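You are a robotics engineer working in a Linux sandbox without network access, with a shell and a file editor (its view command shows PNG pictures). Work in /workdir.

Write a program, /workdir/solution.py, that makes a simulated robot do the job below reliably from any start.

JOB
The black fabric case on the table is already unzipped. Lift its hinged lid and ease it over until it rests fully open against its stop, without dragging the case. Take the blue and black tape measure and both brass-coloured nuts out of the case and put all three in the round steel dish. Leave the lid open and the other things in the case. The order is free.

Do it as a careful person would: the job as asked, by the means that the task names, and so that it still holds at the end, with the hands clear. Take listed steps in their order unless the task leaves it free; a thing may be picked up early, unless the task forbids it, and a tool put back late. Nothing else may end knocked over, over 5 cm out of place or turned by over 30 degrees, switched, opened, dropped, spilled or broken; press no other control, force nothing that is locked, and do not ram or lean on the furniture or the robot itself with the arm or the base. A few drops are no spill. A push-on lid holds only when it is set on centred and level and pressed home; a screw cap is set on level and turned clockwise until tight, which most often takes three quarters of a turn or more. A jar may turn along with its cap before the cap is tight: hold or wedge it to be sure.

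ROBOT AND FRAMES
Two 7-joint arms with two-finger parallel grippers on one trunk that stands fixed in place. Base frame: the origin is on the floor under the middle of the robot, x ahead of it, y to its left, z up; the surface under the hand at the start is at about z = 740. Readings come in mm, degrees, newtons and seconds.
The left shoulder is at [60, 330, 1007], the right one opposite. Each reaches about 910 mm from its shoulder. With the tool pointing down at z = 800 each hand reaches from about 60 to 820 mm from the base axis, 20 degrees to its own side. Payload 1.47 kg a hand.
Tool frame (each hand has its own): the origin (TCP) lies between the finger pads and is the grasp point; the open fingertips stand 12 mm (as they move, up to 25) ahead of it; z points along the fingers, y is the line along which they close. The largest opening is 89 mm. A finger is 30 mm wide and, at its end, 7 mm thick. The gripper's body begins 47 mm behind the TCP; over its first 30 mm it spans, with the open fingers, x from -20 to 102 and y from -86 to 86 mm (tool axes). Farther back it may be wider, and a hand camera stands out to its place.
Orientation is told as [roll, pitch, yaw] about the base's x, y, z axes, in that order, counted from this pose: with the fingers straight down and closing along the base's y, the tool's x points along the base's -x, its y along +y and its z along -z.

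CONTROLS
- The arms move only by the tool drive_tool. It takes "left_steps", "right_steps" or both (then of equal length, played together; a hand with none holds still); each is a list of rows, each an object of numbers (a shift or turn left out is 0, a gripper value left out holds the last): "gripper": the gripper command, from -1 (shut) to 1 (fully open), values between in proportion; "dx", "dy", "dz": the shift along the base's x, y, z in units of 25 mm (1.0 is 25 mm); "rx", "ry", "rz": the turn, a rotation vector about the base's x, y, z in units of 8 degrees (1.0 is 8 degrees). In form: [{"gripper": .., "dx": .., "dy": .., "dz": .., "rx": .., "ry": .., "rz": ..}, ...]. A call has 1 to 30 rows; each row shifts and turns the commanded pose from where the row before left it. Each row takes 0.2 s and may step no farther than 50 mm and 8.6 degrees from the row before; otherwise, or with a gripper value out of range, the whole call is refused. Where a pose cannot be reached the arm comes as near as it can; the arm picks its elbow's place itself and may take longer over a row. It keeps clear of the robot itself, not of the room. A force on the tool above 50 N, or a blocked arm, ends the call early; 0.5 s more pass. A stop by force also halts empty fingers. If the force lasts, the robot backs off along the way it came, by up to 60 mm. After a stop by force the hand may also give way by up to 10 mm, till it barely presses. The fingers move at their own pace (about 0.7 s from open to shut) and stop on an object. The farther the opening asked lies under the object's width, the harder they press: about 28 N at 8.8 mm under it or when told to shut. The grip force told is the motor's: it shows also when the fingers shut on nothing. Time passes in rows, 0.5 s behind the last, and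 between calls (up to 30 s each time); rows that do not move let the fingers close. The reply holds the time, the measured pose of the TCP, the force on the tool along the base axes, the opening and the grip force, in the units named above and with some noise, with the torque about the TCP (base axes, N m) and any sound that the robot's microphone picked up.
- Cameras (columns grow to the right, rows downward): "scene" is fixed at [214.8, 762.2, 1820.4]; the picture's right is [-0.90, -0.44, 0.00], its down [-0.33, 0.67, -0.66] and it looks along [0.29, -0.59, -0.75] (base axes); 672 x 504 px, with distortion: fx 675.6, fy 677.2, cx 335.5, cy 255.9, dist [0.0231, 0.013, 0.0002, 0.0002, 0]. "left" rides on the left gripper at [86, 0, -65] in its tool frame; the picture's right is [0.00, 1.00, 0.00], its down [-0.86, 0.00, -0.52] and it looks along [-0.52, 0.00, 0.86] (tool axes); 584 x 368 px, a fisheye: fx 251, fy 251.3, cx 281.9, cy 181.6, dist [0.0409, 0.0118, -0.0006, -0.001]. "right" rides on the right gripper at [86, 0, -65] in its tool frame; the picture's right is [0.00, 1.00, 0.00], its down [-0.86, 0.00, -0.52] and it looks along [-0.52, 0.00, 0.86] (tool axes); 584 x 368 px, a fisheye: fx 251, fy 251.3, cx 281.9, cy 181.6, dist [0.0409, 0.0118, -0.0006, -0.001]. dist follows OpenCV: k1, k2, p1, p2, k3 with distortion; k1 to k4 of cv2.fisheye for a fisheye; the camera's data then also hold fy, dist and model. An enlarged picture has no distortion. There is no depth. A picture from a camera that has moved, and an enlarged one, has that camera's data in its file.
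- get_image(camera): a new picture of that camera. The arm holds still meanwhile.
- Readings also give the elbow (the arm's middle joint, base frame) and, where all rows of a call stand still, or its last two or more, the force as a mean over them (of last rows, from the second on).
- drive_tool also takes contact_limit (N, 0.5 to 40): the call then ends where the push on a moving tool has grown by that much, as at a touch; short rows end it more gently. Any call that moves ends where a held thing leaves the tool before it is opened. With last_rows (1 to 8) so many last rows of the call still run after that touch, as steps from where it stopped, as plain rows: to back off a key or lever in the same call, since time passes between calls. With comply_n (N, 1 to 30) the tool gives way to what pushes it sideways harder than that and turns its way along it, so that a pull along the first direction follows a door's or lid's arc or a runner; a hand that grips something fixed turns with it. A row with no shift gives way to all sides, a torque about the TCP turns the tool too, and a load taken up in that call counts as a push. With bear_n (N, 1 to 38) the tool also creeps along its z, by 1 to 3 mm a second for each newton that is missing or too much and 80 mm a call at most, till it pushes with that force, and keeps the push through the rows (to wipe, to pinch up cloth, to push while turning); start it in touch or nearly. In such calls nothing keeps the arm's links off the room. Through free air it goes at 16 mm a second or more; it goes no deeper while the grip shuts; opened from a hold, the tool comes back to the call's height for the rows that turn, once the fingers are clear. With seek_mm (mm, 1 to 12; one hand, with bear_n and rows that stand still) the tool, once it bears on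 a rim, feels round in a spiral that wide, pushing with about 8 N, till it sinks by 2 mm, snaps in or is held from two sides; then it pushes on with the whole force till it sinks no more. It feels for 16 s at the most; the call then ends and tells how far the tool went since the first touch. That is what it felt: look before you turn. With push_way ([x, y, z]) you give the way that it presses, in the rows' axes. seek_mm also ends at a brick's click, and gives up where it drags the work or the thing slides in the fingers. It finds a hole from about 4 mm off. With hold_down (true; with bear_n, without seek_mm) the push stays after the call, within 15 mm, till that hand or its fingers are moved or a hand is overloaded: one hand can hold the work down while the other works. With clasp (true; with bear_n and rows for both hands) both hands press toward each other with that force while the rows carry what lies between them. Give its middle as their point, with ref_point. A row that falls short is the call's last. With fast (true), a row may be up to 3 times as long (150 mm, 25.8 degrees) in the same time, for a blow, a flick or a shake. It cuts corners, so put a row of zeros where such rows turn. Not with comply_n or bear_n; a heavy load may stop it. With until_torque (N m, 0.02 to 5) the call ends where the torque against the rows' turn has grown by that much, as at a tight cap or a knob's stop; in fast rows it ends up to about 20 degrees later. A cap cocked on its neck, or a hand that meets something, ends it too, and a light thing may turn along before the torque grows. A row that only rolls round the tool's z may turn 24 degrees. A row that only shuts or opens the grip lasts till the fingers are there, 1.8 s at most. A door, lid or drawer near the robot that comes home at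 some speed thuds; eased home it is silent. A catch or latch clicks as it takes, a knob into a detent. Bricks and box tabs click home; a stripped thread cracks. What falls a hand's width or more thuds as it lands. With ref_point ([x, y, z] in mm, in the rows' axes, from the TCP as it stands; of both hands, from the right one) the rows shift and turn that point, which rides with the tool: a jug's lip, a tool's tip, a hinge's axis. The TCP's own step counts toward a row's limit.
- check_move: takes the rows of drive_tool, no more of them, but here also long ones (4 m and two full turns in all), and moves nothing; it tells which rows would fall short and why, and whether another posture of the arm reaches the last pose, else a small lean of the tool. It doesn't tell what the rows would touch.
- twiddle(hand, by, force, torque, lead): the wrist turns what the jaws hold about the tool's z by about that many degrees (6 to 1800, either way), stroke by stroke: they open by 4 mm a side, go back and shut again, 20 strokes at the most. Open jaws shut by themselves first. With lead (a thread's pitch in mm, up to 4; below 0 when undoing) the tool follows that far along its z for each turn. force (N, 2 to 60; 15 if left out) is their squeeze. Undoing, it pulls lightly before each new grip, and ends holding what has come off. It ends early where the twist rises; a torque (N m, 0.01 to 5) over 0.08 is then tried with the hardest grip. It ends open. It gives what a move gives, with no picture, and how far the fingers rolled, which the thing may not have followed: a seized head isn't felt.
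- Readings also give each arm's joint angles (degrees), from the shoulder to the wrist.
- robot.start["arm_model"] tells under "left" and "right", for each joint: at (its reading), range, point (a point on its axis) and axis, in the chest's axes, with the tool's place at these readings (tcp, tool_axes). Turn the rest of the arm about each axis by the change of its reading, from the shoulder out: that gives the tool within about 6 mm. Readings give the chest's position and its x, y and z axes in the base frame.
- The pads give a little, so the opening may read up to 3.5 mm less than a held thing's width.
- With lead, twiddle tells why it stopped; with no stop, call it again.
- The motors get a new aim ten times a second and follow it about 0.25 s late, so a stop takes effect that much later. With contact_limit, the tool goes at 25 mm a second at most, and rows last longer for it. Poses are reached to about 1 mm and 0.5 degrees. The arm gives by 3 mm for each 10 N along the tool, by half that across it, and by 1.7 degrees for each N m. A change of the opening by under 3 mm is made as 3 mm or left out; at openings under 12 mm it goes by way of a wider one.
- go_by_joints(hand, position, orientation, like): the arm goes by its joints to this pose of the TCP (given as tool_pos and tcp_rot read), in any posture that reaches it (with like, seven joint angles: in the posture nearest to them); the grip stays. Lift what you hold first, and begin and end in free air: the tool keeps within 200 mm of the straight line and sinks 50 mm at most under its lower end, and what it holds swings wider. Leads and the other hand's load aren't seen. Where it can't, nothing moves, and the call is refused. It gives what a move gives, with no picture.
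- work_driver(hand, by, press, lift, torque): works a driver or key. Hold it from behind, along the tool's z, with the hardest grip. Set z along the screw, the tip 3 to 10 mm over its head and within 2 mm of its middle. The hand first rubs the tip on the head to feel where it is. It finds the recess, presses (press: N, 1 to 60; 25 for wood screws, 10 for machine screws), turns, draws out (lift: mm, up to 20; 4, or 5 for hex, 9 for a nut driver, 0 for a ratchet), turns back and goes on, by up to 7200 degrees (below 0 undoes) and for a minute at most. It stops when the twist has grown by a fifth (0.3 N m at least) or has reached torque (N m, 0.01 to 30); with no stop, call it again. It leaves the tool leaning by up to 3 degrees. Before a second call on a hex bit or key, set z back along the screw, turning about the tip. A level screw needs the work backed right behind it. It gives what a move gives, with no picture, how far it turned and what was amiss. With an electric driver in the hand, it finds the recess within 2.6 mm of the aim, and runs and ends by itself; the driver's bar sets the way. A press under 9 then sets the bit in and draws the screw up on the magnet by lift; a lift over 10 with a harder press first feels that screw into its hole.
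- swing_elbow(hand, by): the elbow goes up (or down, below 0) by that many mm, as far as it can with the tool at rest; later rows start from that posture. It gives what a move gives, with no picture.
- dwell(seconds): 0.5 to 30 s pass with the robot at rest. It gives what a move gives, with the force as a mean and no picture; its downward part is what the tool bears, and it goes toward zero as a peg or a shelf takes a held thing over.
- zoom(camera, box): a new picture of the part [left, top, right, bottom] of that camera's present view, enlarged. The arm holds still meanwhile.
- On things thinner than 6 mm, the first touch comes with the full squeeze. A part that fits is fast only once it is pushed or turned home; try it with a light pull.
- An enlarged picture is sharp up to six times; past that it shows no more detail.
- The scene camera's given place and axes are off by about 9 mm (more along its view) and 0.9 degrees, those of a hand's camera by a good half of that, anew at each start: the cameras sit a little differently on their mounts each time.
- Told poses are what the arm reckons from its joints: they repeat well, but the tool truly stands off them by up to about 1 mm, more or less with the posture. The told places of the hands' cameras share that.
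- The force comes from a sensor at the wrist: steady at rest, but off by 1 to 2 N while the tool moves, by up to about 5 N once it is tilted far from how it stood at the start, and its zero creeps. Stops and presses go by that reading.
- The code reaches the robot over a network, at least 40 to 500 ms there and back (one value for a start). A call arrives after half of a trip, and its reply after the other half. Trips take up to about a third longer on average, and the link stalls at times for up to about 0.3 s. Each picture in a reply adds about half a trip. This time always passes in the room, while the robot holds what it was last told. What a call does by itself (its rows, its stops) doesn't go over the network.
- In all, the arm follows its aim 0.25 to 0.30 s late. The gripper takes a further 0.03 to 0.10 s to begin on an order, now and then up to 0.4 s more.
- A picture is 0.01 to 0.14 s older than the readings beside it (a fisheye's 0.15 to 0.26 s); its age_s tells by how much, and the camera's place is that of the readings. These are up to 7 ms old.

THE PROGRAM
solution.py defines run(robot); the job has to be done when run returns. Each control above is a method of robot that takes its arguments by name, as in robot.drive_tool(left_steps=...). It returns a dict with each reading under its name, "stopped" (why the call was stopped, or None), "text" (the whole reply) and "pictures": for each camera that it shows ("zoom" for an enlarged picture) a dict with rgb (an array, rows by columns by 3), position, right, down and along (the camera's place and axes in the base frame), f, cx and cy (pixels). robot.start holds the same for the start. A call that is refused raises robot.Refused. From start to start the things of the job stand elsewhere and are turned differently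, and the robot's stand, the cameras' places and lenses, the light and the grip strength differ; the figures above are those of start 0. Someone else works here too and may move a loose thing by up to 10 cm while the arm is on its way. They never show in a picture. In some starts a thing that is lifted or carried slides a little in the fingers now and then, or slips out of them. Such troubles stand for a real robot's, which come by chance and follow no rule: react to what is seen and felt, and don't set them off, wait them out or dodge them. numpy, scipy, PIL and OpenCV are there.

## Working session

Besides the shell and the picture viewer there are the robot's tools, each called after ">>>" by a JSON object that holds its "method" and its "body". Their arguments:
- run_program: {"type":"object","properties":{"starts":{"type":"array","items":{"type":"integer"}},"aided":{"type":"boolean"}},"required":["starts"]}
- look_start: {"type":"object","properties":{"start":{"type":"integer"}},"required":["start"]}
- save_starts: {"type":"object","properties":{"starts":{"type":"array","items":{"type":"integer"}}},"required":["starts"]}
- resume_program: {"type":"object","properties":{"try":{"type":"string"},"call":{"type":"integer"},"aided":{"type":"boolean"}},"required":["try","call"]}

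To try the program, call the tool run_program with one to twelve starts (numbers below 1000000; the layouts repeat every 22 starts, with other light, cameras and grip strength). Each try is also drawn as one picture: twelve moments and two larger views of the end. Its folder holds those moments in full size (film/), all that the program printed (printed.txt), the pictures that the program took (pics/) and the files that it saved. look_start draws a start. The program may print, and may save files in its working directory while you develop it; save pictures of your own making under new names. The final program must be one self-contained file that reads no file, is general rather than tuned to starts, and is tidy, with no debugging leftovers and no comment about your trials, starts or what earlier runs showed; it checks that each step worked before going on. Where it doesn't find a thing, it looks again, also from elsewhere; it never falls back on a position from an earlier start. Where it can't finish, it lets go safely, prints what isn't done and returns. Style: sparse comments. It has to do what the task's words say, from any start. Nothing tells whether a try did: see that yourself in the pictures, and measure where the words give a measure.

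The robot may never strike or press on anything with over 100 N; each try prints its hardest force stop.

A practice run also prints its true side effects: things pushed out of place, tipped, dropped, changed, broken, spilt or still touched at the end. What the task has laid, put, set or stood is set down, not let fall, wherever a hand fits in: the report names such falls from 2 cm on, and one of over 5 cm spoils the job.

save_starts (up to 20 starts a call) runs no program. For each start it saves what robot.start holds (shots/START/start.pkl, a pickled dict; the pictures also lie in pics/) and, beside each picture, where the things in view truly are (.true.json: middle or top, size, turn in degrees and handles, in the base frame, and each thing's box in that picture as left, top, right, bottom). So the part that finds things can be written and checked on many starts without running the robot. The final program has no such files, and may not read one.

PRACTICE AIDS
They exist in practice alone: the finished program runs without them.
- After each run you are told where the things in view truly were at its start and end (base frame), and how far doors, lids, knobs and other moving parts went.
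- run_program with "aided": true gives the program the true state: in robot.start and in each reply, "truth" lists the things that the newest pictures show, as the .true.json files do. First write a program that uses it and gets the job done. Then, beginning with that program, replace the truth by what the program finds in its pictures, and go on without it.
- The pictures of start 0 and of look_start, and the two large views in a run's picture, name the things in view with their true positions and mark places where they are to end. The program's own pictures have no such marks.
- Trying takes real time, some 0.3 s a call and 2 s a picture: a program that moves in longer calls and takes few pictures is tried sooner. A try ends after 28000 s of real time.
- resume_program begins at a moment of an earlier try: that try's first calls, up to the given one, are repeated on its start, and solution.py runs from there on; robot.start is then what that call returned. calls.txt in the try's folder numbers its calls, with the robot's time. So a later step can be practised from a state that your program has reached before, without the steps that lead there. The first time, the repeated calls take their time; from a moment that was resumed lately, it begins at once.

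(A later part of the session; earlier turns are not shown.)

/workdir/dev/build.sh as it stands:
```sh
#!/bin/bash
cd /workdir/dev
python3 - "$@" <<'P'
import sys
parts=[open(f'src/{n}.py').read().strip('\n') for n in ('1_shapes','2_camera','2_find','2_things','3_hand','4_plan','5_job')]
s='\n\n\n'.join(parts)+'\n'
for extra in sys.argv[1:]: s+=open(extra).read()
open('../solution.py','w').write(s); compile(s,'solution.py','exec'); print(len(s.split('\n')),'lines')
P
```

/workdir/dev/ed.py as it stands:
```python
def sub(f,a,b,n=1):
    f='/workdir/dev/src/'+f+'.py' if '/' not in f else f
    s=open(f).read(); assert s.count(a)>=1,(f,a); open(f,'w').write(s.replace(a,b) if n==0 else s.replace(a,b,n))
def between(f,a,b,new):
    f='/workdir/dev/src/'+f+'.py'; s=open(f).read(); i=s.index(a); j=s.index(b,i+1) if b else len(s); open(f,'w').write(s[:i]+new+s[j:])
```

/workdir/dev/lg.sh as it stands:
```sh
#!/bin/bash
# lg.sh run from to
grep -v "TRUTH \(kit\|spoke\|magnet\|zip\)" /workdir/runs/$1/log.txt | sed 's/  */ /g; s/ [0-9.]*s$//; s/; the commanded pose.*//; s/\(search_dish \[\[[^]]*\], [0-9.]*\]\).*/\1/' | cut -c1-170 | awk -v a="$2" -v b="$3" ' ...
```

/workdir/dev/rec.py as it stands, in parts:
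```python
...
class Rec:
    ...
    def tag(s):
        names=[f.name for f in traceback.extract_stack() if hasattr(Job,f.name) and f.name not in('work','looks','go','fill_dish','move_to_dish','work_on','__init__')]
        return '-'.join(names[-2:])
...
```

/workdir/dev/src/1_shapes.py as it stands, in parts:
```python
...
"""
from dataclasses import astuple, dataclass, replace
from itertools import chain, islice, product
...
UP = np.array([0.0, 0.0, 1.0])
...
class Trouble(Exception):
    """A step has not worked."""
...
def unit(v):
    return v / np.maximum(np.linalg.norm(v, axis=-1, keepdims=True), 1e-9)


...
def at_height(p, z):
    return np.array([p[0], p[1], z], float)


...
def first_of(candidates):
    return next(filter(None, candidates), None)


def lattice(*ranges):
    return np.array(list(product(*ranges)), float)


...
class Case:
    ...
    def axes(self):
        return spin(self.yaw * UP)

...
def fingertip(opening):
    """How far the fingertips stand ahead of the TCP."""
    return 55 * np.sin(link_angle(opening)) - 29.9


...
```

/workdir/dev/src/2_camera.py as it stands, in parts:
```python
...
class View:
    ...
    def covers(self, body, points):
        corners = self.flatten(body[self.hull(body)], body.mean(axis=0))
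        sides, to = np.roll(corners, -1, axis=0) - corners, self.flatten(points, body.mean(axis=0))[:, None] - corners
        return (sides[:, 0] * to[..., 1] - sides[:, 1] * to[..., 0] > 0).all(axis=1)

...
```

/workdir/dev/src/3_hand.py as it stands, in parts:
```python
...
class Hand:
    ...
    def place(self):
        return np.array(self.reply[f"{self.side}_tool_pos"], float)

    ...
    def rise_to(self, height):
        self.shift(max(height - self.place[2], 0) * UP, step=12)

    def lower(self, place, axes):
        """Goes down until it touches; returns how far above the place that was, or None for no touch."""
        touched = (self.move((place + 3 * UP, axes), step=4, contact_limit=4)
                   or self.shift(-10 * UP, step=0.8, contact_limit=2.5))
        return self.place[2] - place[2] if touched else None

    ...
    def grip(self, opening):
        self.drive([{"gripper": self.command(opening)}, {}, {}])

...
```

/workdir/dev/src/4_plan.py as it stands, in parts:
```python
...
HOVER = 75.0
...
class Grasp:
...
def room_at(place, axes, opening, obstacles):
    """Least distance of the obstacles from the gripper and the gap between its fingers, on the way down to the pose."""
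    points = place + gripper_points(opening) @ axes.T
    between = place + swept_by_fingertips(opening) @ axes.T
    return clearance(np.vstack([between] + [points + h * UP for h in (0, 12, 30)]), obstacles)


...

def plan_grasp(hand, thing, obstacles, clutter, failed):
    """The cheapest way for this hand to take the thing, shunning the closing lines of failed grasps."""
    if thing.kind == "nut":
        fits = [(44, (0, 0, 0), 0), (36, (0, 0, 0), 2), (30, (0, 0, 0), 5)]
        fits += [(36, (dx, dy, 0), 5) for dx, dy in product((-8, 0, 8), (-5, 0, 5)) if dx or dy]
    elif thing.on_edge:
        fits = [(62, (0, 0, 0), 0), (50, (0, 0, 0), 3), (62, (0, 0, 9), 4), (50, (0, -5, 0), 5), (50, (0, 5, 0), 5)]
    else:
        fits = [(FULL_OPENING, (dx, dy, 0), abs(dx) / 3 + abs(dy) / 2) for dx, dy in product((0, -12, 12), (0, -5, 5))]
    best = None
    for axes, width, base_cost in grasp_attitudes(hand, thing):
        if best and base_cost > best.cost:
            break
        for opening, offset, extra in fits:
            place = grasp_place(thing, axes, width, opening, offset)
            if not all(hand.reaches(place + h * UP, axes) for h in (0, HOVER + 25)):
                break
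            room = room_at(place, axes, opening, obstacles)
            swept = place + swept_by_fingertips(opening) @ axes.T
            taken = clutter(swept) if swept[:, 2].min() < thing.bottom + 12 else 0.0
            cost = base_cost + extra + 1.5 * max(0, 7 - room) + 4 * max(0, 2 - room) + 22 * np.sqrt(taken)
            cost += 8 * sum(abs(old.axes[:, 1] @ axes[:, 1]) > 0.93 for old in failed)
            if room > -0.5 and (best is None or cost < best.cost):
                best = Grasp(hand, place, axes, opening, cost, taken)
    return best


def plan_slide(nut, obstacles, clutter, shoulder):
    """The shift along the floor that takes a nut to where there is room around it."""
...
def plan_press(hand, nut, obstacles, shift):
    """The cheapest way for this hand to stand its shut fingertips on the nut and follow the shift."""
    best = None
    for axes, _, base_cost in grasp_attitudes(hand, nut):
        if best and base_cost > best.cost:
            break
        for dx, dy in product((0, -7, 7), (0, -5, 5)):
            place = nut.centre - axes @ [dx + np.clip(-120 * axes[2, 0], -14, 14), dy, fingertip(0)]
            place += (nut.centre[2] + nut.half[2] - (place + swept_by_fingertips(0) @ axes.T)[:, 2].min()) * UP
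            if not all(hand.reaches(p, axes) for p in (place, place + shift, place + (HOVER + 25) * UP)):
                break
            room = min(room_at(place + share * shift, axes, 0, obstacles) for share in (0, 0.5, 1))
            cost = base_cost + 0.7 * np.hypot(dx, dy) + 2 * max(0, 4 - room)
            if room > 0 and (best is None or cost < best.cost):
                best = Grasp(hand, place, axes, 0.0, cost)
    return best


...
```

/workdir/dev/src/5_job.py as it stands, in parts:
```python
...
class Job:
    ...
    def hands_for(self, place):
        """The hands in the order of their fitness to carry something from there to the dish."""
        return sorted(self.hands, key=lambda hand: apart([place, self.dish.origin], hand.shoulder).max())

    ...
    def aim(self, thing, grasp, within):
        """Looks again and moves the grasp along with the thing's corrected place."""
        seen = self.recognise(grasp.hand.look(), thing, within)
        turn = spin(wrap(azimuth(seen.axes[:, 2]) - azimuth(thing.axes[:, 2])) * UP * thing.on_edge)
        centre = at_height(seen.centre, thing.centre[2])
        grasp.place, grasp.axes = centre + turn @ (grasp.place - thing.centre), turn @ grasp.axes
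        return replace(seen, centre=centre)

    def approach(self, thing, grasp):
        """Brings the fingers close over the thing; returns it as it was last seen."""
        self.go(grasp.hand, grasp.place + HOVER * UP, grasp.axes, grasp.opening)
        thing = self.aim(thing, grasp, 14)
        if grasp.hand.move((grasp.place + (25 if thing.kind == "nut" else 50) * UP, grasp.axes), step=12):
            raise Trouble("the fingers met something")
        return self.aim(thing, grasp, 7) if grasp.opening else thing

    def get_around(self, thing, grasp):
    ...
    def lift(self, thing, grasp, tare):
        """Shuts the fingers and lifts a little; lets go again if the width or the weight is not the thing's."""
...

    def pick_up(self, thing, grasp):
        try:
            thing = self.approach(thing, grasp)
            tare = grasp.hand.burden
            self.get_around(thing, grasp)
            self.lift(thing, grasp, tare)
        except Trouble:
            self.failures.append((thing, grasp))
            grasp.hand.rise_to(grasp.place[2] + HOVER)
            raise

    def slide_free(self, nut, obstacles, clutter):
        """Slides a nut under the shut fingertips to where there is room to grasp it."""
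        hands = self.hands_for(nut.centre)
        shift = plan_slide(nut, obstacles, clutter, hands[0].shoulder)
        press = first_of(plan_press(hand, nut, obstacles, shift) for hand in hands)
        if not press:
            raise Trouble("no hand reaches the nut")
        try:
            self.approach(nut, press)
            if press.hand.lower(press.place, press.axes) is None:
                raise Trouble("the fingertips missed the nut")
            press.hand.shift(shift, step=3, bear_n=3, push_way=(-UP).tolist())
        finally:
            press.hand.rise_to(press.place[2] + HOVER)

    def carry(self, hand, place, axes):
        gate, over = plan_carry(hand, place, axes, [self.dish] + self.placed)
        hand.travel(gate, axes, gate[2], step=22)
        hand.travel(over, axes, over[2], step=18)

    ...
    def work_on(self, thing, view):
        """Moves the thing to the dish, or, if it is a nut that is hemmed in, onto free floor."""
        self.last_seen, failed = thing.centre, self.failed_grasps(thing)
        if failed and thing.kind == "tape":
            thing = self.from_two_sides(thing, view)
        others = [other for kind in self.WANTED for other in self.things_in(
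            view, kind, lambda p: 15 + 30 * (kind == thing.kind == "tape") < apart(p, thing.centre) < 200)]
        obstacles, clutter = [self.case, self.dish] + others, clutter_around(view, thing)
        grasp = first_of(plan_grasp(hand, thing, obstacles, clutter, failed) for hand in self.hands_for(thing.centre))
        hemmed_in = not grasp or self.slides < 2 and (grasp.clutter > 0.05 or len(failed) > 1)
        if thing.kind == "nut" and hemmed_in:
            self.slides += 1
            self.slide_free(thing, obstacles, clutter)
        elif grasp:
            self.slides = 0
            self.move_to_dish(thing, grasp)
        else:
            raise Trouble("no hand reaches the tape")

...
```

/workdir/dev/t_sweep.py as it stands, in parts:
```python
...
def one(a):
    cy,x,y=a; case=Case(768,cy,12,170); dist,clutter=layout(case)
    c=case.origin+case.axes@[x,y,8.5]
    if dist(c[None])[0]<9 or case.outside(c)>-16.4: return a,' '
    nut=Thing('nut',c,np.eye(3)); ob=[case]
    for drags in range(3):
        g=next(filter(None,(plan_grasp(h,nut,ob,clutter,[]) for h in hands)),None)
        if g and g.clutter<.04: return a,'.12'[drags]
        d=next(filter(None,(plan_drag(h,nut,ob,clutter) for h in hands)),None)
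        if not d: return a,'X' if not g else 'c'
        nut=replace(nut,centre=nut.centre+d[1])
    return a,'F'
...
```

```bash
cd /workdir/dev; ./lg.sh 013_start20 18 200 | grep "TRUTH axle\|SAY\|slide_free\] \|plan_slide\|plan_grasp\|lower\|pick_up-lift" | cut -c1-150 | head -90
```

```text
 lower 4.31
SAY the fingers did not get down beside the nut
 plan_grasp Grasp([758.7, 50.8, 773.2] swing[-48.0, -6.0, 0.0] head-83 o36 c34.0 0.037)
 lower 4.71
SAY the fingers did not get down beside the nut
 plan_grasp Grasp([704.8, 123.7, 768.5] swing[0.0, -0.0, 0.0] head-18 o44 c1.8 0.006)
 lower -3.24
[pick_up-lift] t218.6 left [707.3, 122.7, 767.7] [0.0, 0.1, 162.2] F[-0.1, -0.3, 0.1] w19.1 q[66.2, 58.1, 1.8]
[pick_up-lift] t219.9 left [707.5, 123.0, 782.4] [0.1, 0.1, 162.2] F[0.1, -0.2, -0.4] w19.1 q[66.1, 59.6, 1.7]
SAY FAULT on [774. 130. 740.]
SAY the nut slipped out of the fingers
 TRUTH axle nut [772.0, 130.0, 753.0] -76.0 0 [748.0, 759.0]
 plan_grasp Grasp([772.8, 130.2, 771.4] swing[-9.0, -8.0, 0.0] head-46 o44 c13.2 0.174)
 plan_slide [-45.0, 0.0, 0.0]
[slide_free] t242.9 left [779.8, 129.5, 784.1] [0.1, 11.7, 164.4] F[-0.2, -0.3, 0.2] w0.0 q[55.6, 50.9, 1.5]
[slide_free] t244.4 left [780.0, 129.2, 783.2] [0.1, 11.7, 164.4] F[0.0, -0.2, 0.9] w0.0 q[55.4, 51.0, 1.5] stopped in row 4 (left hand): TOUCH
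 lower 2.05
[slide_free] t248.1 left [734.8, 129.6, 777.1] [0.1, 11.8, 164.4] F[0.2, -0.6, 2.1] w0.0 q[76.6, 40.7, 3.1]
[slide_free] t250.1 left [734.3, 129.9, 855.2] [0.1, 11.7, 164.4] F[0.0, -0.4, 0.0] w0.0 q[74.8, 49.3, 2.8]
 TRUTH axle nut [748.0, 130.0, 748.0] -79.0 0 [743.0, 754.0]
 plan_grasp Grasp([747.4, 130.8, 769.6] swing[-0.0, -4.0, 0.0] head-1 o44 c7.7 0.079)
 plan_slide [-43.5, -11.6, 0.0]
[slide_free] t260.4 left [759.1, 127.7, 782.6] [-0.3, 7.9, 163.7] F[0.3, -0.6, 0.0] w0.0 q[58.1, 54.2, 1.7]
[slide_free] t263.0 left [759.1, 127.5, 778.3] [-0.3, 7.9, 163.7] F[-0.3, -0.3, 0.4] w0.0 q[58.0, 53.9, 1.7] stopped in row 9 (left hand): TOUCH
 lower -2.05
[slide_free] t266.8 left [716.3, 117.1, 777.9] [-0.3, 8.0, 163.7] F[1.6, 0.2, 3.3] w0.0 q[76.2, 45.5, 4.3]
[slide_free] t268.8 left [715.9, 116.9, 854.1] [-0.3, 7.9, 163.7] F[-0.1, -0.1, -0.2] w0.0 q[73.9, 54.1, 3.9]
 TRUTH axle nut [707.0, 119.0, 748.0] -80.0 0 [743.0, 754.0]
 plan_grasp Grasp([706.2, 120.1, 768.5] swing[0.0, -0.0, 0.0] head-18 o44 c0.8 0.001)
 lower -3.24
[pick_up-lift] t286.3 left [708.5, 119.3, 767.0] [0.0, 0.1, 162.1] F[-0.1, -0.1, -0.1] w19.1 q[65.1, 58.6, 2.0]
[pick_up-lift] t287.5 left [708.2, 119.2, 782.3] [0.0, 0.0, 162.2] F[-0.2, -0.1, -0.1] w19.1 q[65.0, 60.1, 2.0]
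SAY FAULT wall [750. 25. 740.]
SAY the nut slipped out of the fingers
 TRUTH axle nut [750.0, 21.0, 748.0] -79.0 0 [743.0, 754.0]
 plan_grasp Grasp([736.7, 29.2, 775.9] swing[2.0, -18.0, 0.0] head-84 o36 c54.7 0.135)
 plan_slide [-39.0, 22.5, 0.0]
[slide_free] t319.2 left [757.6, 27.5, 784.7] [-0.1, 19.6, -173.7] F[-0.5, -0.5, 0.1] w0.0 q[59.0, 43.6, 38.5]
[slide_free] t321.7 left [757.7, 27.2, 780.5] [-0.1, 19.6, -173.7] F[-0.7, -0.3, 0.8] w0.0 q[58.8, 43.4, 38.6] stopped in row 9 (left hand): TOUCH
 lower -1.86
[slide_free] t325.3 left [719.6, 49.0, 769.6] [0.1, 19.9, -173.6] F[0.5, -0.9, 3.7] w0.0 q[79.1, 32.7, 40.4]
[slide_free] t327.7 left [718.4, 49.8, 855.2] [0.1, 19.8, -173.6] F[-0.3, -0.2, 0.2] w0.0 q[78.6, 41.4, 38.4]
 TRUTH axle nut [744.0, 23.0, 748.0] -79.0 0 [743.0, 754.0]
 TRUTH axle nut [765.0, 35.0, 748.0] -85.0 0 [743.0, 754.0]
 plan_grasp Grasp([731.1, 32.1, 775.9] swing[2.0, -18.0, 0.0] head-84 o36 c45.3 0.116)
 plan_slide [-39.0, 22.5, 0.0]
[slide_free] t349.6 left [750.8, 31.5, 785.1] [0.0, 19.6, -159.2] F[-0.2, -0.3, 0.0] w0.0 q[56.3, 48.9, 54.1]
[slide_free] t352.1 left [750.6, 31.4, 780.3] [-0.1, 19.6, -159.2] F[-0.3, -0.2, 0.8] w0.0 q[56.2, 48.6, 54.2] stopped in row 9 (left hand): TOUCH
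 lower -2.06
[slide_free] t355.9 left [713.0, 53.1, 769.4] [0.2, 19.8, -159.1] F[0.9, -0.8, 3.3] w0.0 q[77.2, 37.7, 56.4]
[slide_free] t358.2 left [712.0, 53.8, 854.9] [0.2, 19.8, -159.1] F[-0.4, -0.4, -0.2] w0.0 q[76.5, 46.2, 54.0]
 TRUTH axle nut [741.0, 24.0, 748.0] -79.0 0 [743.0, 754.0]
 TRUTH axle nut [762.0, 36.0, 748.0] -85.0 0 [743.0, 754.0]
 plan_grasp Grasp([727.5, 33.0, 775.9] swing[2.0, -18.0, 0.0] head-84 o36 c42.8 0.110)
 lower -3.89
[pick_up-lift] t386.6 left [727.1, 31.9, 775.5] [-18.0, 0.1, 95.7] F[0.0, -0.5, 2.5] w0.0 q[70.5, 40.8, -43.2]
[pick_up-lift] t388.2 left [726.6, 32.5, 774.5] [-18.1, 0.1, 95.7] F[-0.2, -0.6, 0.1] w35.9 q[70.7, 40.7, -43.2]
SAY the fingers did not close on the nut alone
 plan_grasp Grasp([732.4, 31.9, 775.9] swing[2.0, -18.0, 0.0] head-84 o36 c63.5 0.136)
 plan_slide [-31.8, 31.8, 0.0]
[slide_free] t411.7 left [751.5, 32.5, 785.2] [-0.1, 19.7, -159.0] F[-0.1, -0.2, 0.1] w0.0 q[56.1, 49.0, 54.3]
[slide_free] t414.3 left [751.2, 32.1, 780.4] [-0.1, 19.7, -159.0] F[-0.1, -0.2, 0.9] w0.0 q[56.0, 48.7, 54.4] stopped in row 10 (left hand): TOUCH
 lower -1.96
[slide_free] t418.1 left [720.0, 63.2, 769.5] [0.1, 19.9, -159.0] F[0.5, -0.9, 3.4] w0.0 q[76.5, 37.7, 55.5]
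[slide_free] t420.4 left [718.6, 64.8, 854.5] [0.1, 19.8, -159.0] F[-0.7, -0.1, -0.1] w0.0 q[76.2, 46.1, 53.1]
 TRUTH axle nut [740.0, 29.0, 748.0] -79.0 0 [743.0, 754.0]
 TRUTH axle nut [758.0, 42.0, 748.0] -83.0 0 [743.0, 754.0]
 plan_grasp Grasp([726.4, 37.4, 775.9] swing[2.0, -18.0, 0.0] head-84 o36 c61.4 0.131)
 plan_slide [-31.8, 31.8, 0.0]
[slide_free] t442.6 left [745.5, 38.3, 785.0] [0.1, 20.1, -158.6] F[-0.5, -0.1, -0.2] w0.0 q[61.2, 46.3, 55.1]
[slide_free] t445.1 left [745.5, 38.2, 780.7] [0.1, 20.1, -158.6] F[-0.4, 0.0, 0.5] w0.0 q[61.2, 45.9, 55.2] stopped in row 10 (left hand): TOUCH
 lower -1.66
[slide_free] t448.9 left [713.5, 70.1, 773.3] [-0.2, 19.9, -158.7] F[-0.2, -0.2, 0.0] w0.0 q[79.6, 37.0, 55.8]
[slide_free] t451.2 left [713.0, 70.6, 857.2] [-0.2, 19.9, -158.7] F[-0.1, 0.2, -0.1] w0.0 q[78.6, 45.5, 53.5]
 TRUTH axle nut [728.0, 39.0, 748.0] -81.0 0 [743.0, 754.0]
 plan_grasp Grasp([721.9, 57.2, 773.2] swing[-39.0, -29.0, 0.0] head-53 o36 c33.5 0.173)
 lower -3.79
[pick_up-lift] t479.1 left [722.3, 55.8, 771.4] [-0.1, 48.0, 126.1] F[0.1, -0.8, 0.3] w0.0 q[97.4, -1.5, -69.7]
[pick_up-lift] t480.8 left [722.3, 55.8, 771.4] [-0.1, 48.0, 126.1] F[0.1, -0.7, 0.0] w35.9 q[97.4, -1.5, -69.7]
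SAY the fingers did not close on the nut alone
 TRUTH axle nut [739.0, 35.0, 748.0] -83.0 0 [743.0, 754.0]
 TRUTH axle nut [761.0, 39.0, 748.0] -83.0 0 [743.0, 754.0]
 plan_grasp Grasp([756.4, 52.9, 777.4] swing[5.0, -19.0, 0.0] head52 o36 c43.9 0.377)
 plan_slide [-22.5, 39.0, 0.0]
[slide_free] t501.7 left [767.5, 39.4, 785.2] [0.4, 20.1, -172.5] F[-0.4, -0.5, -0.1] w0.0 q[57.8, 43.3, 37.7]
[slide_free] t504.3 left [767.6, 39.6, 779.7] [0.3, 20.1, -172.5] F[-0.3, -0.5, 0.0] w0.0 q[57.7, 43.0, 37.8] stopped in row 10 (left hand): TOUCH
 lower -2.66
[slide_free] t508.0 left [745.1, 78.0, 779.0] [0.5, 20.2, -172.4] F[0.2, -1.7, 2.5] w0.0 q[75.2, 34.3, 36.6]
[slide_free] t510.1 left [745.0, 78.4, 856.1] [0.4, 20.1, -172.5] F[-0.1, -0.4, 0.3] w0.0 q[74.1, 42.3, 35.0]
 TRUTH axle nut [737.0, 37.0, 748.0] -80.0 0 [743.0, 754.0]
```

```bash
cd /workdir/dev; n=$(grep -n "plan_set_down" ../runs/013_start19/log.txt | tail -1 | cut -d: -f1); sed -n "$((n-14)),$((n+22))p" ../runs/013_start19/log.txt | sed 's/  */ /g' | cut -c1-170
```

```text
[pick_up-approach] t343.2 left [669.4, 171.3, 844.2] [0.3, -0.2, 105.8] F[0.2, 0.1, 0.0] w35.5 q[83.3, 58.8, -60.5]
 PIC 47 left approach-aim
 nuts_in [[nut[824.1, 89.5, 748.5], False], [nut[662.2, 179.7, 748.5], True]] 0.0s
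[pick_up-approach] t345.9 left [668.6, 172.9, 794.3] [-0.1, 0.3, 105.8] F[0.0, 0.0, 0.0] w35.5 q[86.4, 51.7, -60.8]
 PIC 48 left approach-aim
 nuts_in [[nut[662.2, 180.0, 748.5], True]] 0.0s
[pick_up-get_around] t348.8 left [669.6, 173.6, 772.5] [-0.2, -0.2, 105.8] F[0.0, 0.1, 0.1] w35.5 q[86.1, 49.7, -60.5]
[pick_up-get_around] t351.3 left [669.6, 173.8, 768.0] [-0.2, -0.1, 105.8] F[0.0, 0.1, 0.3] w35.5 q[86.2, 49.3, -60.5] stopped in row 9 (left hand): TOUCH
 lower -1.36 0.0s
[pick_up-get_around] t352.3 left [669.6, 173.6, 770.3] [-0.2, -0.2, 105.8] F[0.0, 0.0, -0.1] w35.5 q[86.3, 49.4, -60.4]
 PIC 49 left pick_up-get_around
 nuts_in [[nut[663.0, 180.7, 748.5], True]] 0.0s
[pick_up-lift] t354.8 left [669.7, 173.6, 770.2] [-0.2, -0.2, 105.8] F[0.1, 0.0, 0.0] w22.1 q[86.3, 49.4, -60.4]
[pick_up-lift] t356.0 left [669.2, 173.7, 785.7] [-0.2, -0.2, 105.8] F[0.0, 0.2, -0.2] w22.1 q[86.2, 51.1, -60.4]
 plan_set_down [[364.4, 49.1, 780.7], ..] 0.4s
 plan_carry [[484.7, 98.3, 837.2], [364.4, 49.1, 820.8]] 0.0s
[set_down-carry] t358.5 left [669.8, 174.0, 836.9] [0.2, -0.2, 105.8] F[-0.2, 0.0, -0.3] w22.1 q[83.9, 57.7, -60.4]
[set_down-carry] t361.2 left [484.0, 97.6, 837.2] [-0.4, -0.1, 73.5] F[-0.3, 0.3, -0.2] w22.1 q[124.2, 42.7, -75.6]
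[set_down-carry] t363.5 left [364.5, 48.8, 821.0] [-0.4, -0.1, 73.0] F[-0.1, 0.3, -0.4] w22.1 q[139.8, 36.3, -62.6]
 PIC 50 left set_down
 TRUTH axle nut [366.0, 55.0, 800.0] -139.0 179 [794.0, 805.0]
 fit_dish Fit([352.4, 18.7] s1.00) 0.0s
[set_down] t366.2 left [362.7, 49.4, 820.8] [0.3, -0.3, 73.0] F[0.0, 0.0, -0.2] w22.1 q[139.5, 37.3, -62.6]
[set_down] t368.9 left [364.3, 49.0, 784.0] [-0.3, -0.1, 73.5] F[-0.4, 0.1, -0.3] w22.1 q[140.7, 30.1, -59.8]
[set_down] t370.8 left [364.3, 48.7, 780.8] [-0.3, -0.1, 73.5] F[-0.2, 0.2, -0.1] w22.1 q[140.7, 29.6, -59.6] stopped in row 6 (left hand): TOUCH
 lower 0.12 0.0s
[set_down] t372.2 left [364.3, 48.7, 780.8] [-0.3, -0.1, 73.5] F[0.1, 0.2, -0.3] w31.9 q[140.7, 29.6, -59.6]
[set_down] t374.1 left [364.1, 48.5, 866.9] [-0.3, -0.1, 73.5] F[-0.2, 0.2, 0.1] w31.9 q[137.5, 44.6, -64.0]
[take_stock] t374.9 left [364.0, 48.8, 879.7] [-0.3, -0.1, 73.5] F[0.0, 0.1, -0.1] w31.9 q[136.7, 46.8, -64.5]
[take_stock] t377.4 left [313.0, 61.0, 918.9] [0.0, 19.9, 133.2] F[-0.1, 0.1, -0.3] w88.8 q[159.1, 31.5, -14.7]
 PIC 51 left take_stock
 TRUTH axle nut [365.0, 55.0, 759.0] -143.0 180 [754.0, 765.0]
 search_dish [[[352.8, 19.0], 0.97], [[338.8, 51.0], 0.27], [[338.8, -13.0], 0.26]] 0.0s
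 fit_dish Fit([352.7, 18.5] s1.00) 0.0s
 tape [tape[335.3, 4.2, 787.0] n-137 z[0.0, 1.0, 0.0], 0.93] 0.3s
 nuts_in [[nut[365.7, 54.3, 759.0], True]] 0.0s
 stock None [tape[335.3, 4.2, 787.0] n-137 z[0.0, 1.0, 0.0], nut[365.7, 54.3, 759.0]] 0.3s
```

```bash
cd /workdir/dev; python3 - <<'E'
from ed import *
sub('4_plan','''def plan_grasp(''','''def purchase(nut, place, axes):
    """The share of a nut's flat that the worse of the two pads covers."""
    across = unit(at_height(axes[:, 1], 0))
    flats = lattice((-9.5, 9.5), np.linspace(-5, 5, 6), np.linspace(-5, 5, 8)) @ [across, np.cross(UP, across), UP]
    x, _, z = ((nut.centre + flats - place) @ axes).T
    return ((np.abs(x) < 13.7) & (z < fingertip(19))).reshape(2, -1).mean(axis=1).min()


def plan_grasp(''')
sub('4_plan','''            room = room_at(place, axes, opening, obstacles)
            swept''','''            hold = purchase(thing, place, axes) if thing.kind == "nut" else 1.0
            if hold < 0.3:
                continue
            room = room_at(place, axes, opening, obstacles)
            swept''')
sub('4_plan','''            cost = base_cost + extra + 1.5 * max(0, 7 - room) + 4 * max(0, 2 - room) + 22 * np.sqrt(taken)
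            cost += 8 * sum(''','''            cost = base_cost + extra + 10 * (1 - hold) + 1.5 * max(0, 7 - room) + 4 * max(0, 2 - room)
            cost += 22 * np.sqrt(taken) + 8 * sum(''')
sub('4_plan','product((0, -7, 7), (0, -5, 5)):\n            place = nut.centre','product((0, -7, 7), (0, -2.5, 2.5, -5, 5)):\n            place = nut.centre')
sub('4_plan','''            cost = base_cost + 0.7 * np.hypot(dx, dy) + 2 * max(0, 4 - room)
            if room > 0 and (best is None or cost < best.cost):
                best = Grasp(hand, place, axes, 0.0, cost)''','''            cost = base_cost + np.hypot(dx, 2 * dy) + max(0, 2 - room)
            if room > -1 and (best is None or cost < best.cost):
                best = Grasp(hand, place, axes, 44.0, cost)''')
sub('5_job','''        return self.aim(thing, grasp, 7) if grasp.opening else thing
''','''        return self.aim(thing, grasp, 7)
''')
between('5_job','    def pick_up','    def carry(','''    @contextmanager
    def attempt(self, thing, grasp):
        """Notes a failure and takes the fingers back up after it."""
        try:
            yield
        except Trouble:
            self.failures.append((thing, grasp))
            grasp.hand.rise_to(grasp.place[2] + HOVER)
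            raise

    def pick_up(self, thing, grasp):
        with self.attempt(thing, grasp):
            thing = self.approach(thing, grasp)
            tare = grasp.hand.burden
            self.get_around(thing, grasp)
            self.lift(thing, grasp, tare)

    def slide_free(self, nut, obstacles, clutter):
        """Slides a nut under the shut fingertips to where there is room to grasp it."""
        hands = self.hands_for(nut.centre)
        shift = plan_slide(nut, obstacles, clutter, hands[0].shoulder)
        press = first_of(plan_press(hand, nut, obstacles, shift) for hand in hands)
        with self.attempt(nut, press):
            if not press:
                raise Trouble("no hand reaches the nut")
            self.approach(nut, press)
            press.hand.grip(0)
            if press.hand.lower(press.place, press.axes) is None:
                raise Trouble("the fingertips missed the nut")
            press.hand.shift(shift, step=3, bear_n=3, push_way=(-UP).tolist())
            press.hand.shift(40 * UP, step=12)

''')
sub('5_job','''        with self.attempt(nut, press):
            if not press:
                raise Trouble("no hand reaches the nut")
''','''        if not press:
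            raise Trouble("no hand reaches the nut")
        with self.attempt(nut, press):
''')
sub('5_job','self.slides < 2 and (grasp.clutter > 0.05 or len(failed) > 1)','self.slides < 3 and (grasp.clutter > 0.035 or len(failed) > 1)')
sub('1_shapes','from dataclasses','from contextlib import contextmanager\nfrom dataclasses')
sub('/workdir/dev/rec.py',"'work_on',","'work_on','attempt',")
E
./build.sh rec.py fault2.py; sed -i 's/^    for drags in range(3):/    for drags in range(3):/; s/d=next(filter(None,(plan_drag(h,nut,ob,clutter) for h in hands)),None)/s=plan_slide(nut,ob,clutter,hands[0].shoulder); d=first_of(plan_press(h,nut,ob,s) for h in hands)/; s/centre=nut.centre+d\[1\]/centre=nut.centre+s/' t_sweep.py
cat > sl.sh <<'E'
#!/bin/bash
./lg.sh $1 ${2:-16} 300 | grep "TRUTH axle\|SAY\|^.slide_free\] \|plan_slide\|plan_press\|plan_grasp\|lower\|pick_up-lift" | grep -v "TOUCH" | sed 's/ q\[.*//; s/\] \[[^]]*\] F/] F/' | cut -c1-120
E
chmod +x sl.sh
```

```text
1650 lines
```

>>> {"method": "run_program", "body": {"starts": [19,20,3], "aided": true}}

```text
start 19: the program ran to its end; ended at 493 s after 311 calls; force stops 0; side effects: none; picture: runs/014_start19/film.png
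truly, at the start (base frame, mm): case lid middle [776.0, 99.0, 845.0], turned to 49.6 degrees (shut 0.0, open 170.0); tape measure middle [785.0, 140.0, 776.0], turned 10.0 degrees; parts dish middle [352.0, 20.0, 761.0], turned 72.0 degrees; axle nut middle [755.0, 176.0, 748.0], turned -90.0 degrees; axle nut middle [761.0, 101.0, 748.0], turned -70.0 degrees; plus key middle [616.0, 346.0, 785.0], slid to -0.0 (shut 0.0, open 2.0); power key middle [603.0, 344.0, 771.0], slid to -0.0 (shut 0.0, open 2.0); handlebar display middle [633.0, 319.0, 767.0], turned -90.0 degrees; minus key middle [590.0, 343.0, 757.0], slid to -0.0 (shut 0.0, open 2.0)
truly, at the end (base frame, mm): case lid middle [806.0, -38.0, 774.0], turned to 170.0 degrees (shut 0.0, open 170.0); tape measure middle [333.0, 6.0, 787.0], turned -47.0 degrees; parts dish middle [352.0, 20.0, 761.0], turned 72.0 degrees; axle nut middle [358.0, 51.0, 759.0], turned -89.0 degrees; axle nut middle [380.0, 7.0, 759.0], turned 67.0 degrees; plus key middle [616.0, 346.0, 785.0], slid to -0.0 (shut 0.0, open 2.0); power key middle [603.0, 344.0, 771.0], slid to -0.0 (shut 0.0, open 2.0); minus key middle [590.0, 343.0, 757.0], slid to -0.0 (shut 0.0, open 2.0); display lead middle [623.0, 439.0, 752.0]; handlebar display middle [633.0, 319.0, 767.0], turned -90.0 degrees
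truly, parts that move: case lid turns from 0 (shut) to 170 (open) degrees: 49.6 at the start, 49.6 to 170 on the way, 170 at the end; plus key slides from 0 (shut) to 2 (open) mm: -0 at the start, -0 to -0 on the way, -0 at the end; power key slides from 0 (shut) to 2 (open) mm: -0 at the start, -0 to -0 on the way, -0 at the end; minus key slides from 0 (shut) to 2 (open) mm: -0 at the start, -0 to -0 on the way, -0 at the end; right clamp screw turns from 0 (shut) to 360 (open) degrees: -0 at the start, -0 to -0 on the way, -0 at the end; zip slider slides from 0 (shut) to 197 (open) mm: 197 at the start, 197 to 197 on the way, 197 at the end; right clamp band turns from 0 (shut) to 15 (open) degrees: 0 at the start, 0 to 0 on the way, 0 at the end; left clamp screw turns from 0 (shut) to 360 (open) degrees: 0 at the start, 0 to 0 on the way, 0 at the end
FAULT keywall [824.  87. 740.]
the nut slipped out of the fingers
the nut is not where it was
the nut is not where it was
FAULT wall [759.  67. 740.]
the nut slipped out of the fingers
the nut is not where it was
FAULT hex [693. 135. 740.]
the nut slipped out of the fingers
FAULT corner [641. 183. 740.]
the nut slipped out of the fingers
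Done: the lid is open and all three things are in the dish.

start 20: the program ran to its end; ended at 451 s after 295 calls; force stops 0; side effects: none; picture: runs/014_start20/film.png
truly, at the start (base frame, mm): case lid middle [726.0, 48.0, 845.0], turned to 49.6 degrees (shut 0.0, open 170.0); tape measure middle [735.0, 89.0, 776.0], turned 10.0 degrees; parts dish middle [282.0, 72.0, 761.0], turned 45.0 degrees; axle nut middle [705.0, 126.0, 748.0], turned -90.0 degrees; axle nut middle [711.0, 50.0, 748.0], turned -70.0 degrees; plus key middle [566.0, 296.0, 785.0], slid to -0.0 (shut 0.0, open 2.0); power key middle [553.0, 294.0, 771.0], slid to -0.0 (shut 0.0, open 2.0); handlebar display middle [583.0, 269.0, 767.0], turned -90.0 degrees; minus key middle [540.0, 292.0, 757.0], slid to -0.0 (shut 0.0, open 2.0)
truly, at the end (base frame, mm): case lid middle [755.0, -93.0, 774.0], turned to 170.0 degrees (shut 0.0, open 170.0); tape measure middle [263.0, 59.0, 787.0], turned -50.0 degrees; parts dish middle [282.0, 72.0, 761.0], turned 45.0 degrees; axle nut middle [309.0, 73.0, 759.0], turned -49.0 degrees; axle nut middle [284.0, 105.0, 759.0], turned -4.0 degrees; display lead middle [573.0, 389.0, 752.0]; plus key middle [566.0, 296.0, 785.0], slid to -0.0 (shut 0.0, open 2.0); power key middle [553.0, 294.0, 771.0], slid to -0.0 (shut 0.0, open 2.0); minus key middle [540.0, 292.0, 757.0], slid to -0.0 (shut 0.0, open 2.0); handlebar display middle [583.0, 269.0, 767.0], turned -90.0 degrees; cut-off brake middle [618.0, -358.0, 756.0], turned -90.0 degrees
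truly, parts that move: case lid turns from 0 (shut) to 170 (open) degrees: 49.6 at the start, 49.6 to 170 on the way, 170 at the end; plus key slides from 0 (shut) to 2 (open) mm: -0 at the start, -0 to -0 on the way, -0 at the end; power key slides from 0 (shut) to 2 (open) mm: -0 at the start, -0 to -0 on the way, -0 at the end; minus key slides from 0 (shut) to 2 (open) mm: -0 at the start, -0 to -0 on the way, -0 at the end; right clamp screw turns from 0 (shut) to 360 (open) degrees: -0 at the start, -0 to -0 on the way, -0 at the end; zip slider slides from 0 (shut) to 197 (open) mm: 197 at the start, 197 to 197 on the way, 197 at the end; right clamp band turns from 0 (shut) to 15 (open) degrees: 0 at the start, 0 to 0 on the way, 0 at the end; left clamp screw turns from 0 (shut) to 360 (open) degrees: 0 at the start, 0 to 0 on the way, 0 at the end
FAULT key [770.  38. 740.]
the nut slipped out of the fingers
FAULT on [774. 130. 740.]
the nut slipped out of the fingers
FAULT wall [751.  25. 740.]
the nut slipped out of the fingers
FAULT keywall [768.  34. 740.]
the nut slipped out of the fingers
the nut slipped out of the fingers
Done: the lid is open and all three things are in the dish.

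start 3: the program ran to its end; ended at 1465 s after 579 calls; force stops 0; side effects: axle nut was dropped, not set down; axle nut was let fall 12 cm into its place; picture: runs/014_start3/film.png
truly, at the start (base frame, mm): case lid middle [776.0, 98.0, 845.0], turned to 49.6 degrees (shut 0.0, open 170.0); tape measure middle [785.0, 139.0, 776.0], turned 10.0 degrees; parts dish middle [377.0, 166.0, 761.0], turned -115.0 degrees; axle nut middle [755.0, 176.0, 748.0], turned -90.0 degrees; axle nut middle [761.0, 100.0, 748.0], turned -70.0 degrees
truly, at the end (base frame, mm): case lid middle [807.0, -40.0, 774.0], turned to 170.0 degrees (shut 0.0, open 170.0); tape measure middle [367.0, 143.0, 787.0], turned -27.0 degrees; parts dish middle [377.0, 166.0, 761.0], turned -115.0 degrees; axle nut middle [372.0, 205.0, 759.0], turned -117.0 degrees; axle nut middle [732.0, 51.0, 753.0], turned 11.0 degrees; plus key middle [616.0, 346.0, 785.0], slid to -0.0 (shut 0.0, open 2.0); power key middle [603.0, 344.0, 771.0], slid to -0.0 (shut 0.0, open 2.0); minus key middle [590.0, 342.0, 757.0], slid to -0.0 (shut 0.0, open 2.0); display lead middle [623.0, 439.0, 752.0]; handlebar display middle [633.0, 319.0, 767.0], turned -90.0 degrees
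truly, parts that move: case lid turns from 0 (shut) to 170 (open) degrees: 49.6 at the start, 49.6 to 170 on the way, 170 at the end; minus key slides from 0 (shut) to 2 (open) mm: -0 at the start, -0 to -0 on the way, -0 at the end; power key slides from 0 (shut) to 2 (open) mm: -0 at the start, -0 to -0 on the way, -0 at the end; plus key slides from 0 (shut) to 2 (open) mm: -0 at the start, -0 to -0 on the way, -0 at the end; right clamp screw turns from 0 (shut) to 360 (open) degrees: -0 at the start, -0 to -0 on the way, -0 at the end; zip slider slides from 0 (shut) to 197 (open) mm: 197 at the start, 197 to 197 on the way, 197 at the end; right clamp band turns from 0 (shut) to 15 (open) degrees: 0 at the start, 0 to 0 on the way, 0 at the end; left clamp screw turns from 0 (shut) to 360 (open) degrees: 0 at the start, 0 to 0 on the way, 0 at the end
FAULT on [831. 109. 740.]
the nut slipped out of the fingers
FAULT hex [705. 109. 740.]
the nut slipped out of the fingers
FAULT keywall [822.  85. 740.]
the nut slipped out of the fingers
the fingertips missed the nut
the fingertips missed the nut
FAULT disc [819. 157. 740.]
the nut slipped out of the fingers
the fingertips missed the nut
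the fingertips missed the nut
the fingertips missed the nut
the fingertips missed the nut
the fingertips missed the nut
the fingertips missed the nut
the fingertips missed the nut
the fingertips missed the nut
the fingertips missed the nut
the fingertips missed the nut
Not done: 1 x nut not in the dish
```

```bash
cd /workdir/dev; ./sl.sh 014_start3 16 | sed -n '22,110p'
```

```text
 plan_slide [31.8, -31.8, 0.0]
 plan_press Grasp([746.7, 196.6, 780.3] swing[-2.0, -8.0, 0.0] head-11 o44.0 c2.0 0.000)
[slide_free] t227.2 left [745.1, 196.4, 805.3] F[-0.2, -0.8, 0.4] w0.0
[slide_free] t229.2 left [745.0, 195.7, 783.2] F[-0.5, -0.7, 0.3] w0.0
 lower -1.25
[slide_free] t235.6 left [776.7, 163.6, 779.8] F[-0.8, -0.5, 2.1] w0.0
[slide_free] t237.2 left [776.9, 163.7, 818.6] F[-0.4, -0.6, 0.4] w0.0
 TRUTH axle nut [759.0, 175.0, 748.0] 26.0 180 [743.0, 754.0]
 plan_grasp Grasp([763.1, 174.3, 770.5] swing[-2.0, -8.0, 0.0] head-12 o44 c5.5 0.006)
 lower -2.34
[pick_up-lift] t255.5 left [760.6, 174.3, 770.4] F[-0.2, -1.0, 0.2] w21.7
[pick_up-lift] t256.9 left [760.1, 174.3, 785.3] F[-0.6, -0.9, 0.2] w21.7
SAY FAULT keywall [822. 85. 740.]
SAY the nut slipped out of the fingers
 TRUTH axle nut [824.0, 85.0, 748.0] 37.0 180 [743.0, 754.0]
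 plan_grasp None
 plan_grasp None
 plan_slide [-39.0, 22.5, 0.0]
 plan_press Grasp([828.8, 82.3, 783.0] swing[-1.0, -28.0, 0.0] head-3 o44.0 c8.6 0.000)
[slide_free] t282.1 left [827.2, 85.0, 808.1] F[-0.6, -1.3, 1.2] w0.0
[slide_free] t284.1 left [825.4, 84.3, 785.2] F[-0.6, -1.2, 1.3] w0.0
 lower -3.12
[slide_free] t291.0 left [786.7, 106.3, 779.8] F[-0.3, -0.9, 1.9] w0.0
[slide_free] t292.5 left [786.9, 106.8, 820.3] F[-0.6, -1.0, 1.0] w0.0
 TRUTH axle nut [736.0, 52.0, 753.0] 6.0 90 [743.0, 762.0]
 plan_grasp None
 plan_grasp None
 plan_slide [11.6, 43.5, 0.0]
 plan_press Grasp([739.0, 64.6, 782.4] swing[9.0, -15.0, 0.0] head52 o44.0 c27.4 0.000)
[slide_free] t335.4 left [738.3, 66.6, 807.0] F[-0.5, -0.7, 1.1] w0.0
 lower 6.29
[slide_free] t341.5 left [749.6, 109.5, 780.1] F[-0.1, -0.7, 1.0] w0.0
[slide_free] t343.0 left [749.9, 108.9, 819.8] F[-0.1, -0.8, 1.2] w0.0
 plan_grasp None
 plan_grasp None
 plan_slide [11.6, 43.5, 0.0]
 plan_press Grasp([738.7, 63.9, 782.4] swing[9.0, -15.0, 0.0] head52 o44.0 c27.8 0.000)
[slide_free] t386.1 left [739.1, 66.3, 807.3] F[-0.2, -0.4, 0.9] w0.0
 lower 6.39
[slide_free] t392.2 left [749.8, 109.7, 780.5] F[-0.4, -0.6, 0.9] w0.0
[slide_free] t393.7 left [750.1, 109.2, 821.1] F[-0.2, -0.6, 0.8] w0.0
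 plan_grasp None
 plan_grasp None
 plan_slide [11.6, 43.5, 0.0]
 plan_press Grasp([738.7, 64.1, 782.4] swing[9.0, -15.0, 0.0] head52 o44.0 c27.6 0.000)
[slide_free] t437.3 left [738.1, 66.0, 807.5] F[-0.4, -0.6, 0.8] w0.0
 lower 6.09
[slide_free] t443.4 left [748.9, 109.0, 779.0] F[-0.1, -0.8, 1.1] w0.0
[slide_free] t445.0 left [748.7, 109.1, 820.3] F[-0.5, -0.8, 0.9] w0.0
 plan_grasp None
 plan_grasp None
 plan_slide [11.6, 43.5, 0.0]
 plan_press Grasp([738.0, 63.8, 782.4] swing[9.0, -15.0, 0.0] head52 o44.0 c27.9 0.000)
[slide_free] t488.4 left [737.8, 65.8, 807.1] F[-0.3, -1.2, 1.2] w0.0
 lower 6.39
[slide_free] t494.6 left [749.4, 108.2, 781.7] F[-0.3, -1.0, 1.3] w0.0
[slide_free] t496.1 left [749.3, 107.7, 821.4] F[-0.3, -1.0, 1.1] w0.0
 TRUTH axle nut [734.0, 50.0, 753.0] 5.0 95 [742.0, 763.0]
 plan_grasp None
 plan_grasp None
 plan_slide [11.6, 43.5, 0.0]
 plan_press Grasp([737.4, 63.9, 782.4] swing[9.0, -15.0, 0.0] head52 o44.0 c27.6 0.000)
[slide_free] t537.8 left [737.6, 65.7, 807.7] F[-0.5, -0.8, 1.3] w0.0
 lower 6.29
[slide_free] t544.0 left [747.7, 108.4, 779.8] F[-0.6, -0.6, 1.3] w0.0
[slide_free] t545.5 left [747.5, 108.5, 820.5] F[-0.3, -0.7, 0.9] w0.0
 plan_grasp None
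 plan_grasp None
 plan_slide [11.6, 43.5, 0.0]
 plan_press Grasp([737.3, 63.9, 782.4] swing[9.0, -15.0, 0.0] head52 o44.0 c27.7 0.000)
[slide_free] t586.2 left [736.5, 65.7, 807.4] F[-0.7, -0.8, 1.5] w0.0
 lower 6.49
[slide_free] t592.3 left [748.6, 107.5, 781.8] F[-0.2, -0.6, 1.4] w0.0
[slide_free] t593.9 left [748.3, 108.0, 821.6] F[-0.9, -0.3, 1.1] w0.0
 plan_grasp None
 plan_grasp None
 plan_slide [11.6, 43.5, 0.0]
 plan_press Grasp([737.3, 63.4, 782.4] swing[9.0, -15.0, 0.0] head52 o44.0 c27.7 0.000)
[slide_free] t638.1 left [736.5, 65.7, 807.4] F[-0.8, -0.4, 1.5] w0.0
 lower 6.49
[slide_free] t644.2 left [747.9, 108.1, 784.1] F[-0.6, -0.7, 1.6] w0.0
[slide_free] t645.7 left [748.1, 108.6, 823.8] F[-0.5, -0.5, 1.5] w0.0
 plan_grasp None
 plan_grasp None
 plan_slide [22.5, 39.0, 0.0]
 plan_press Grasp([738.9, 64.4, 781.7] swing[6.0, -12.0, 0.0] head52 o44.0 c23.9 0.000)
[slide_free] t682.0 left [739.1, 65.8, 806.8] F[-0.6, -0.4, 1.8] w0.0
 lower 6.76
[slide_free] t688.1 left [761.2, 104.1, 782.9] F[-0.4, -0.7, 1.5] w0.0
```

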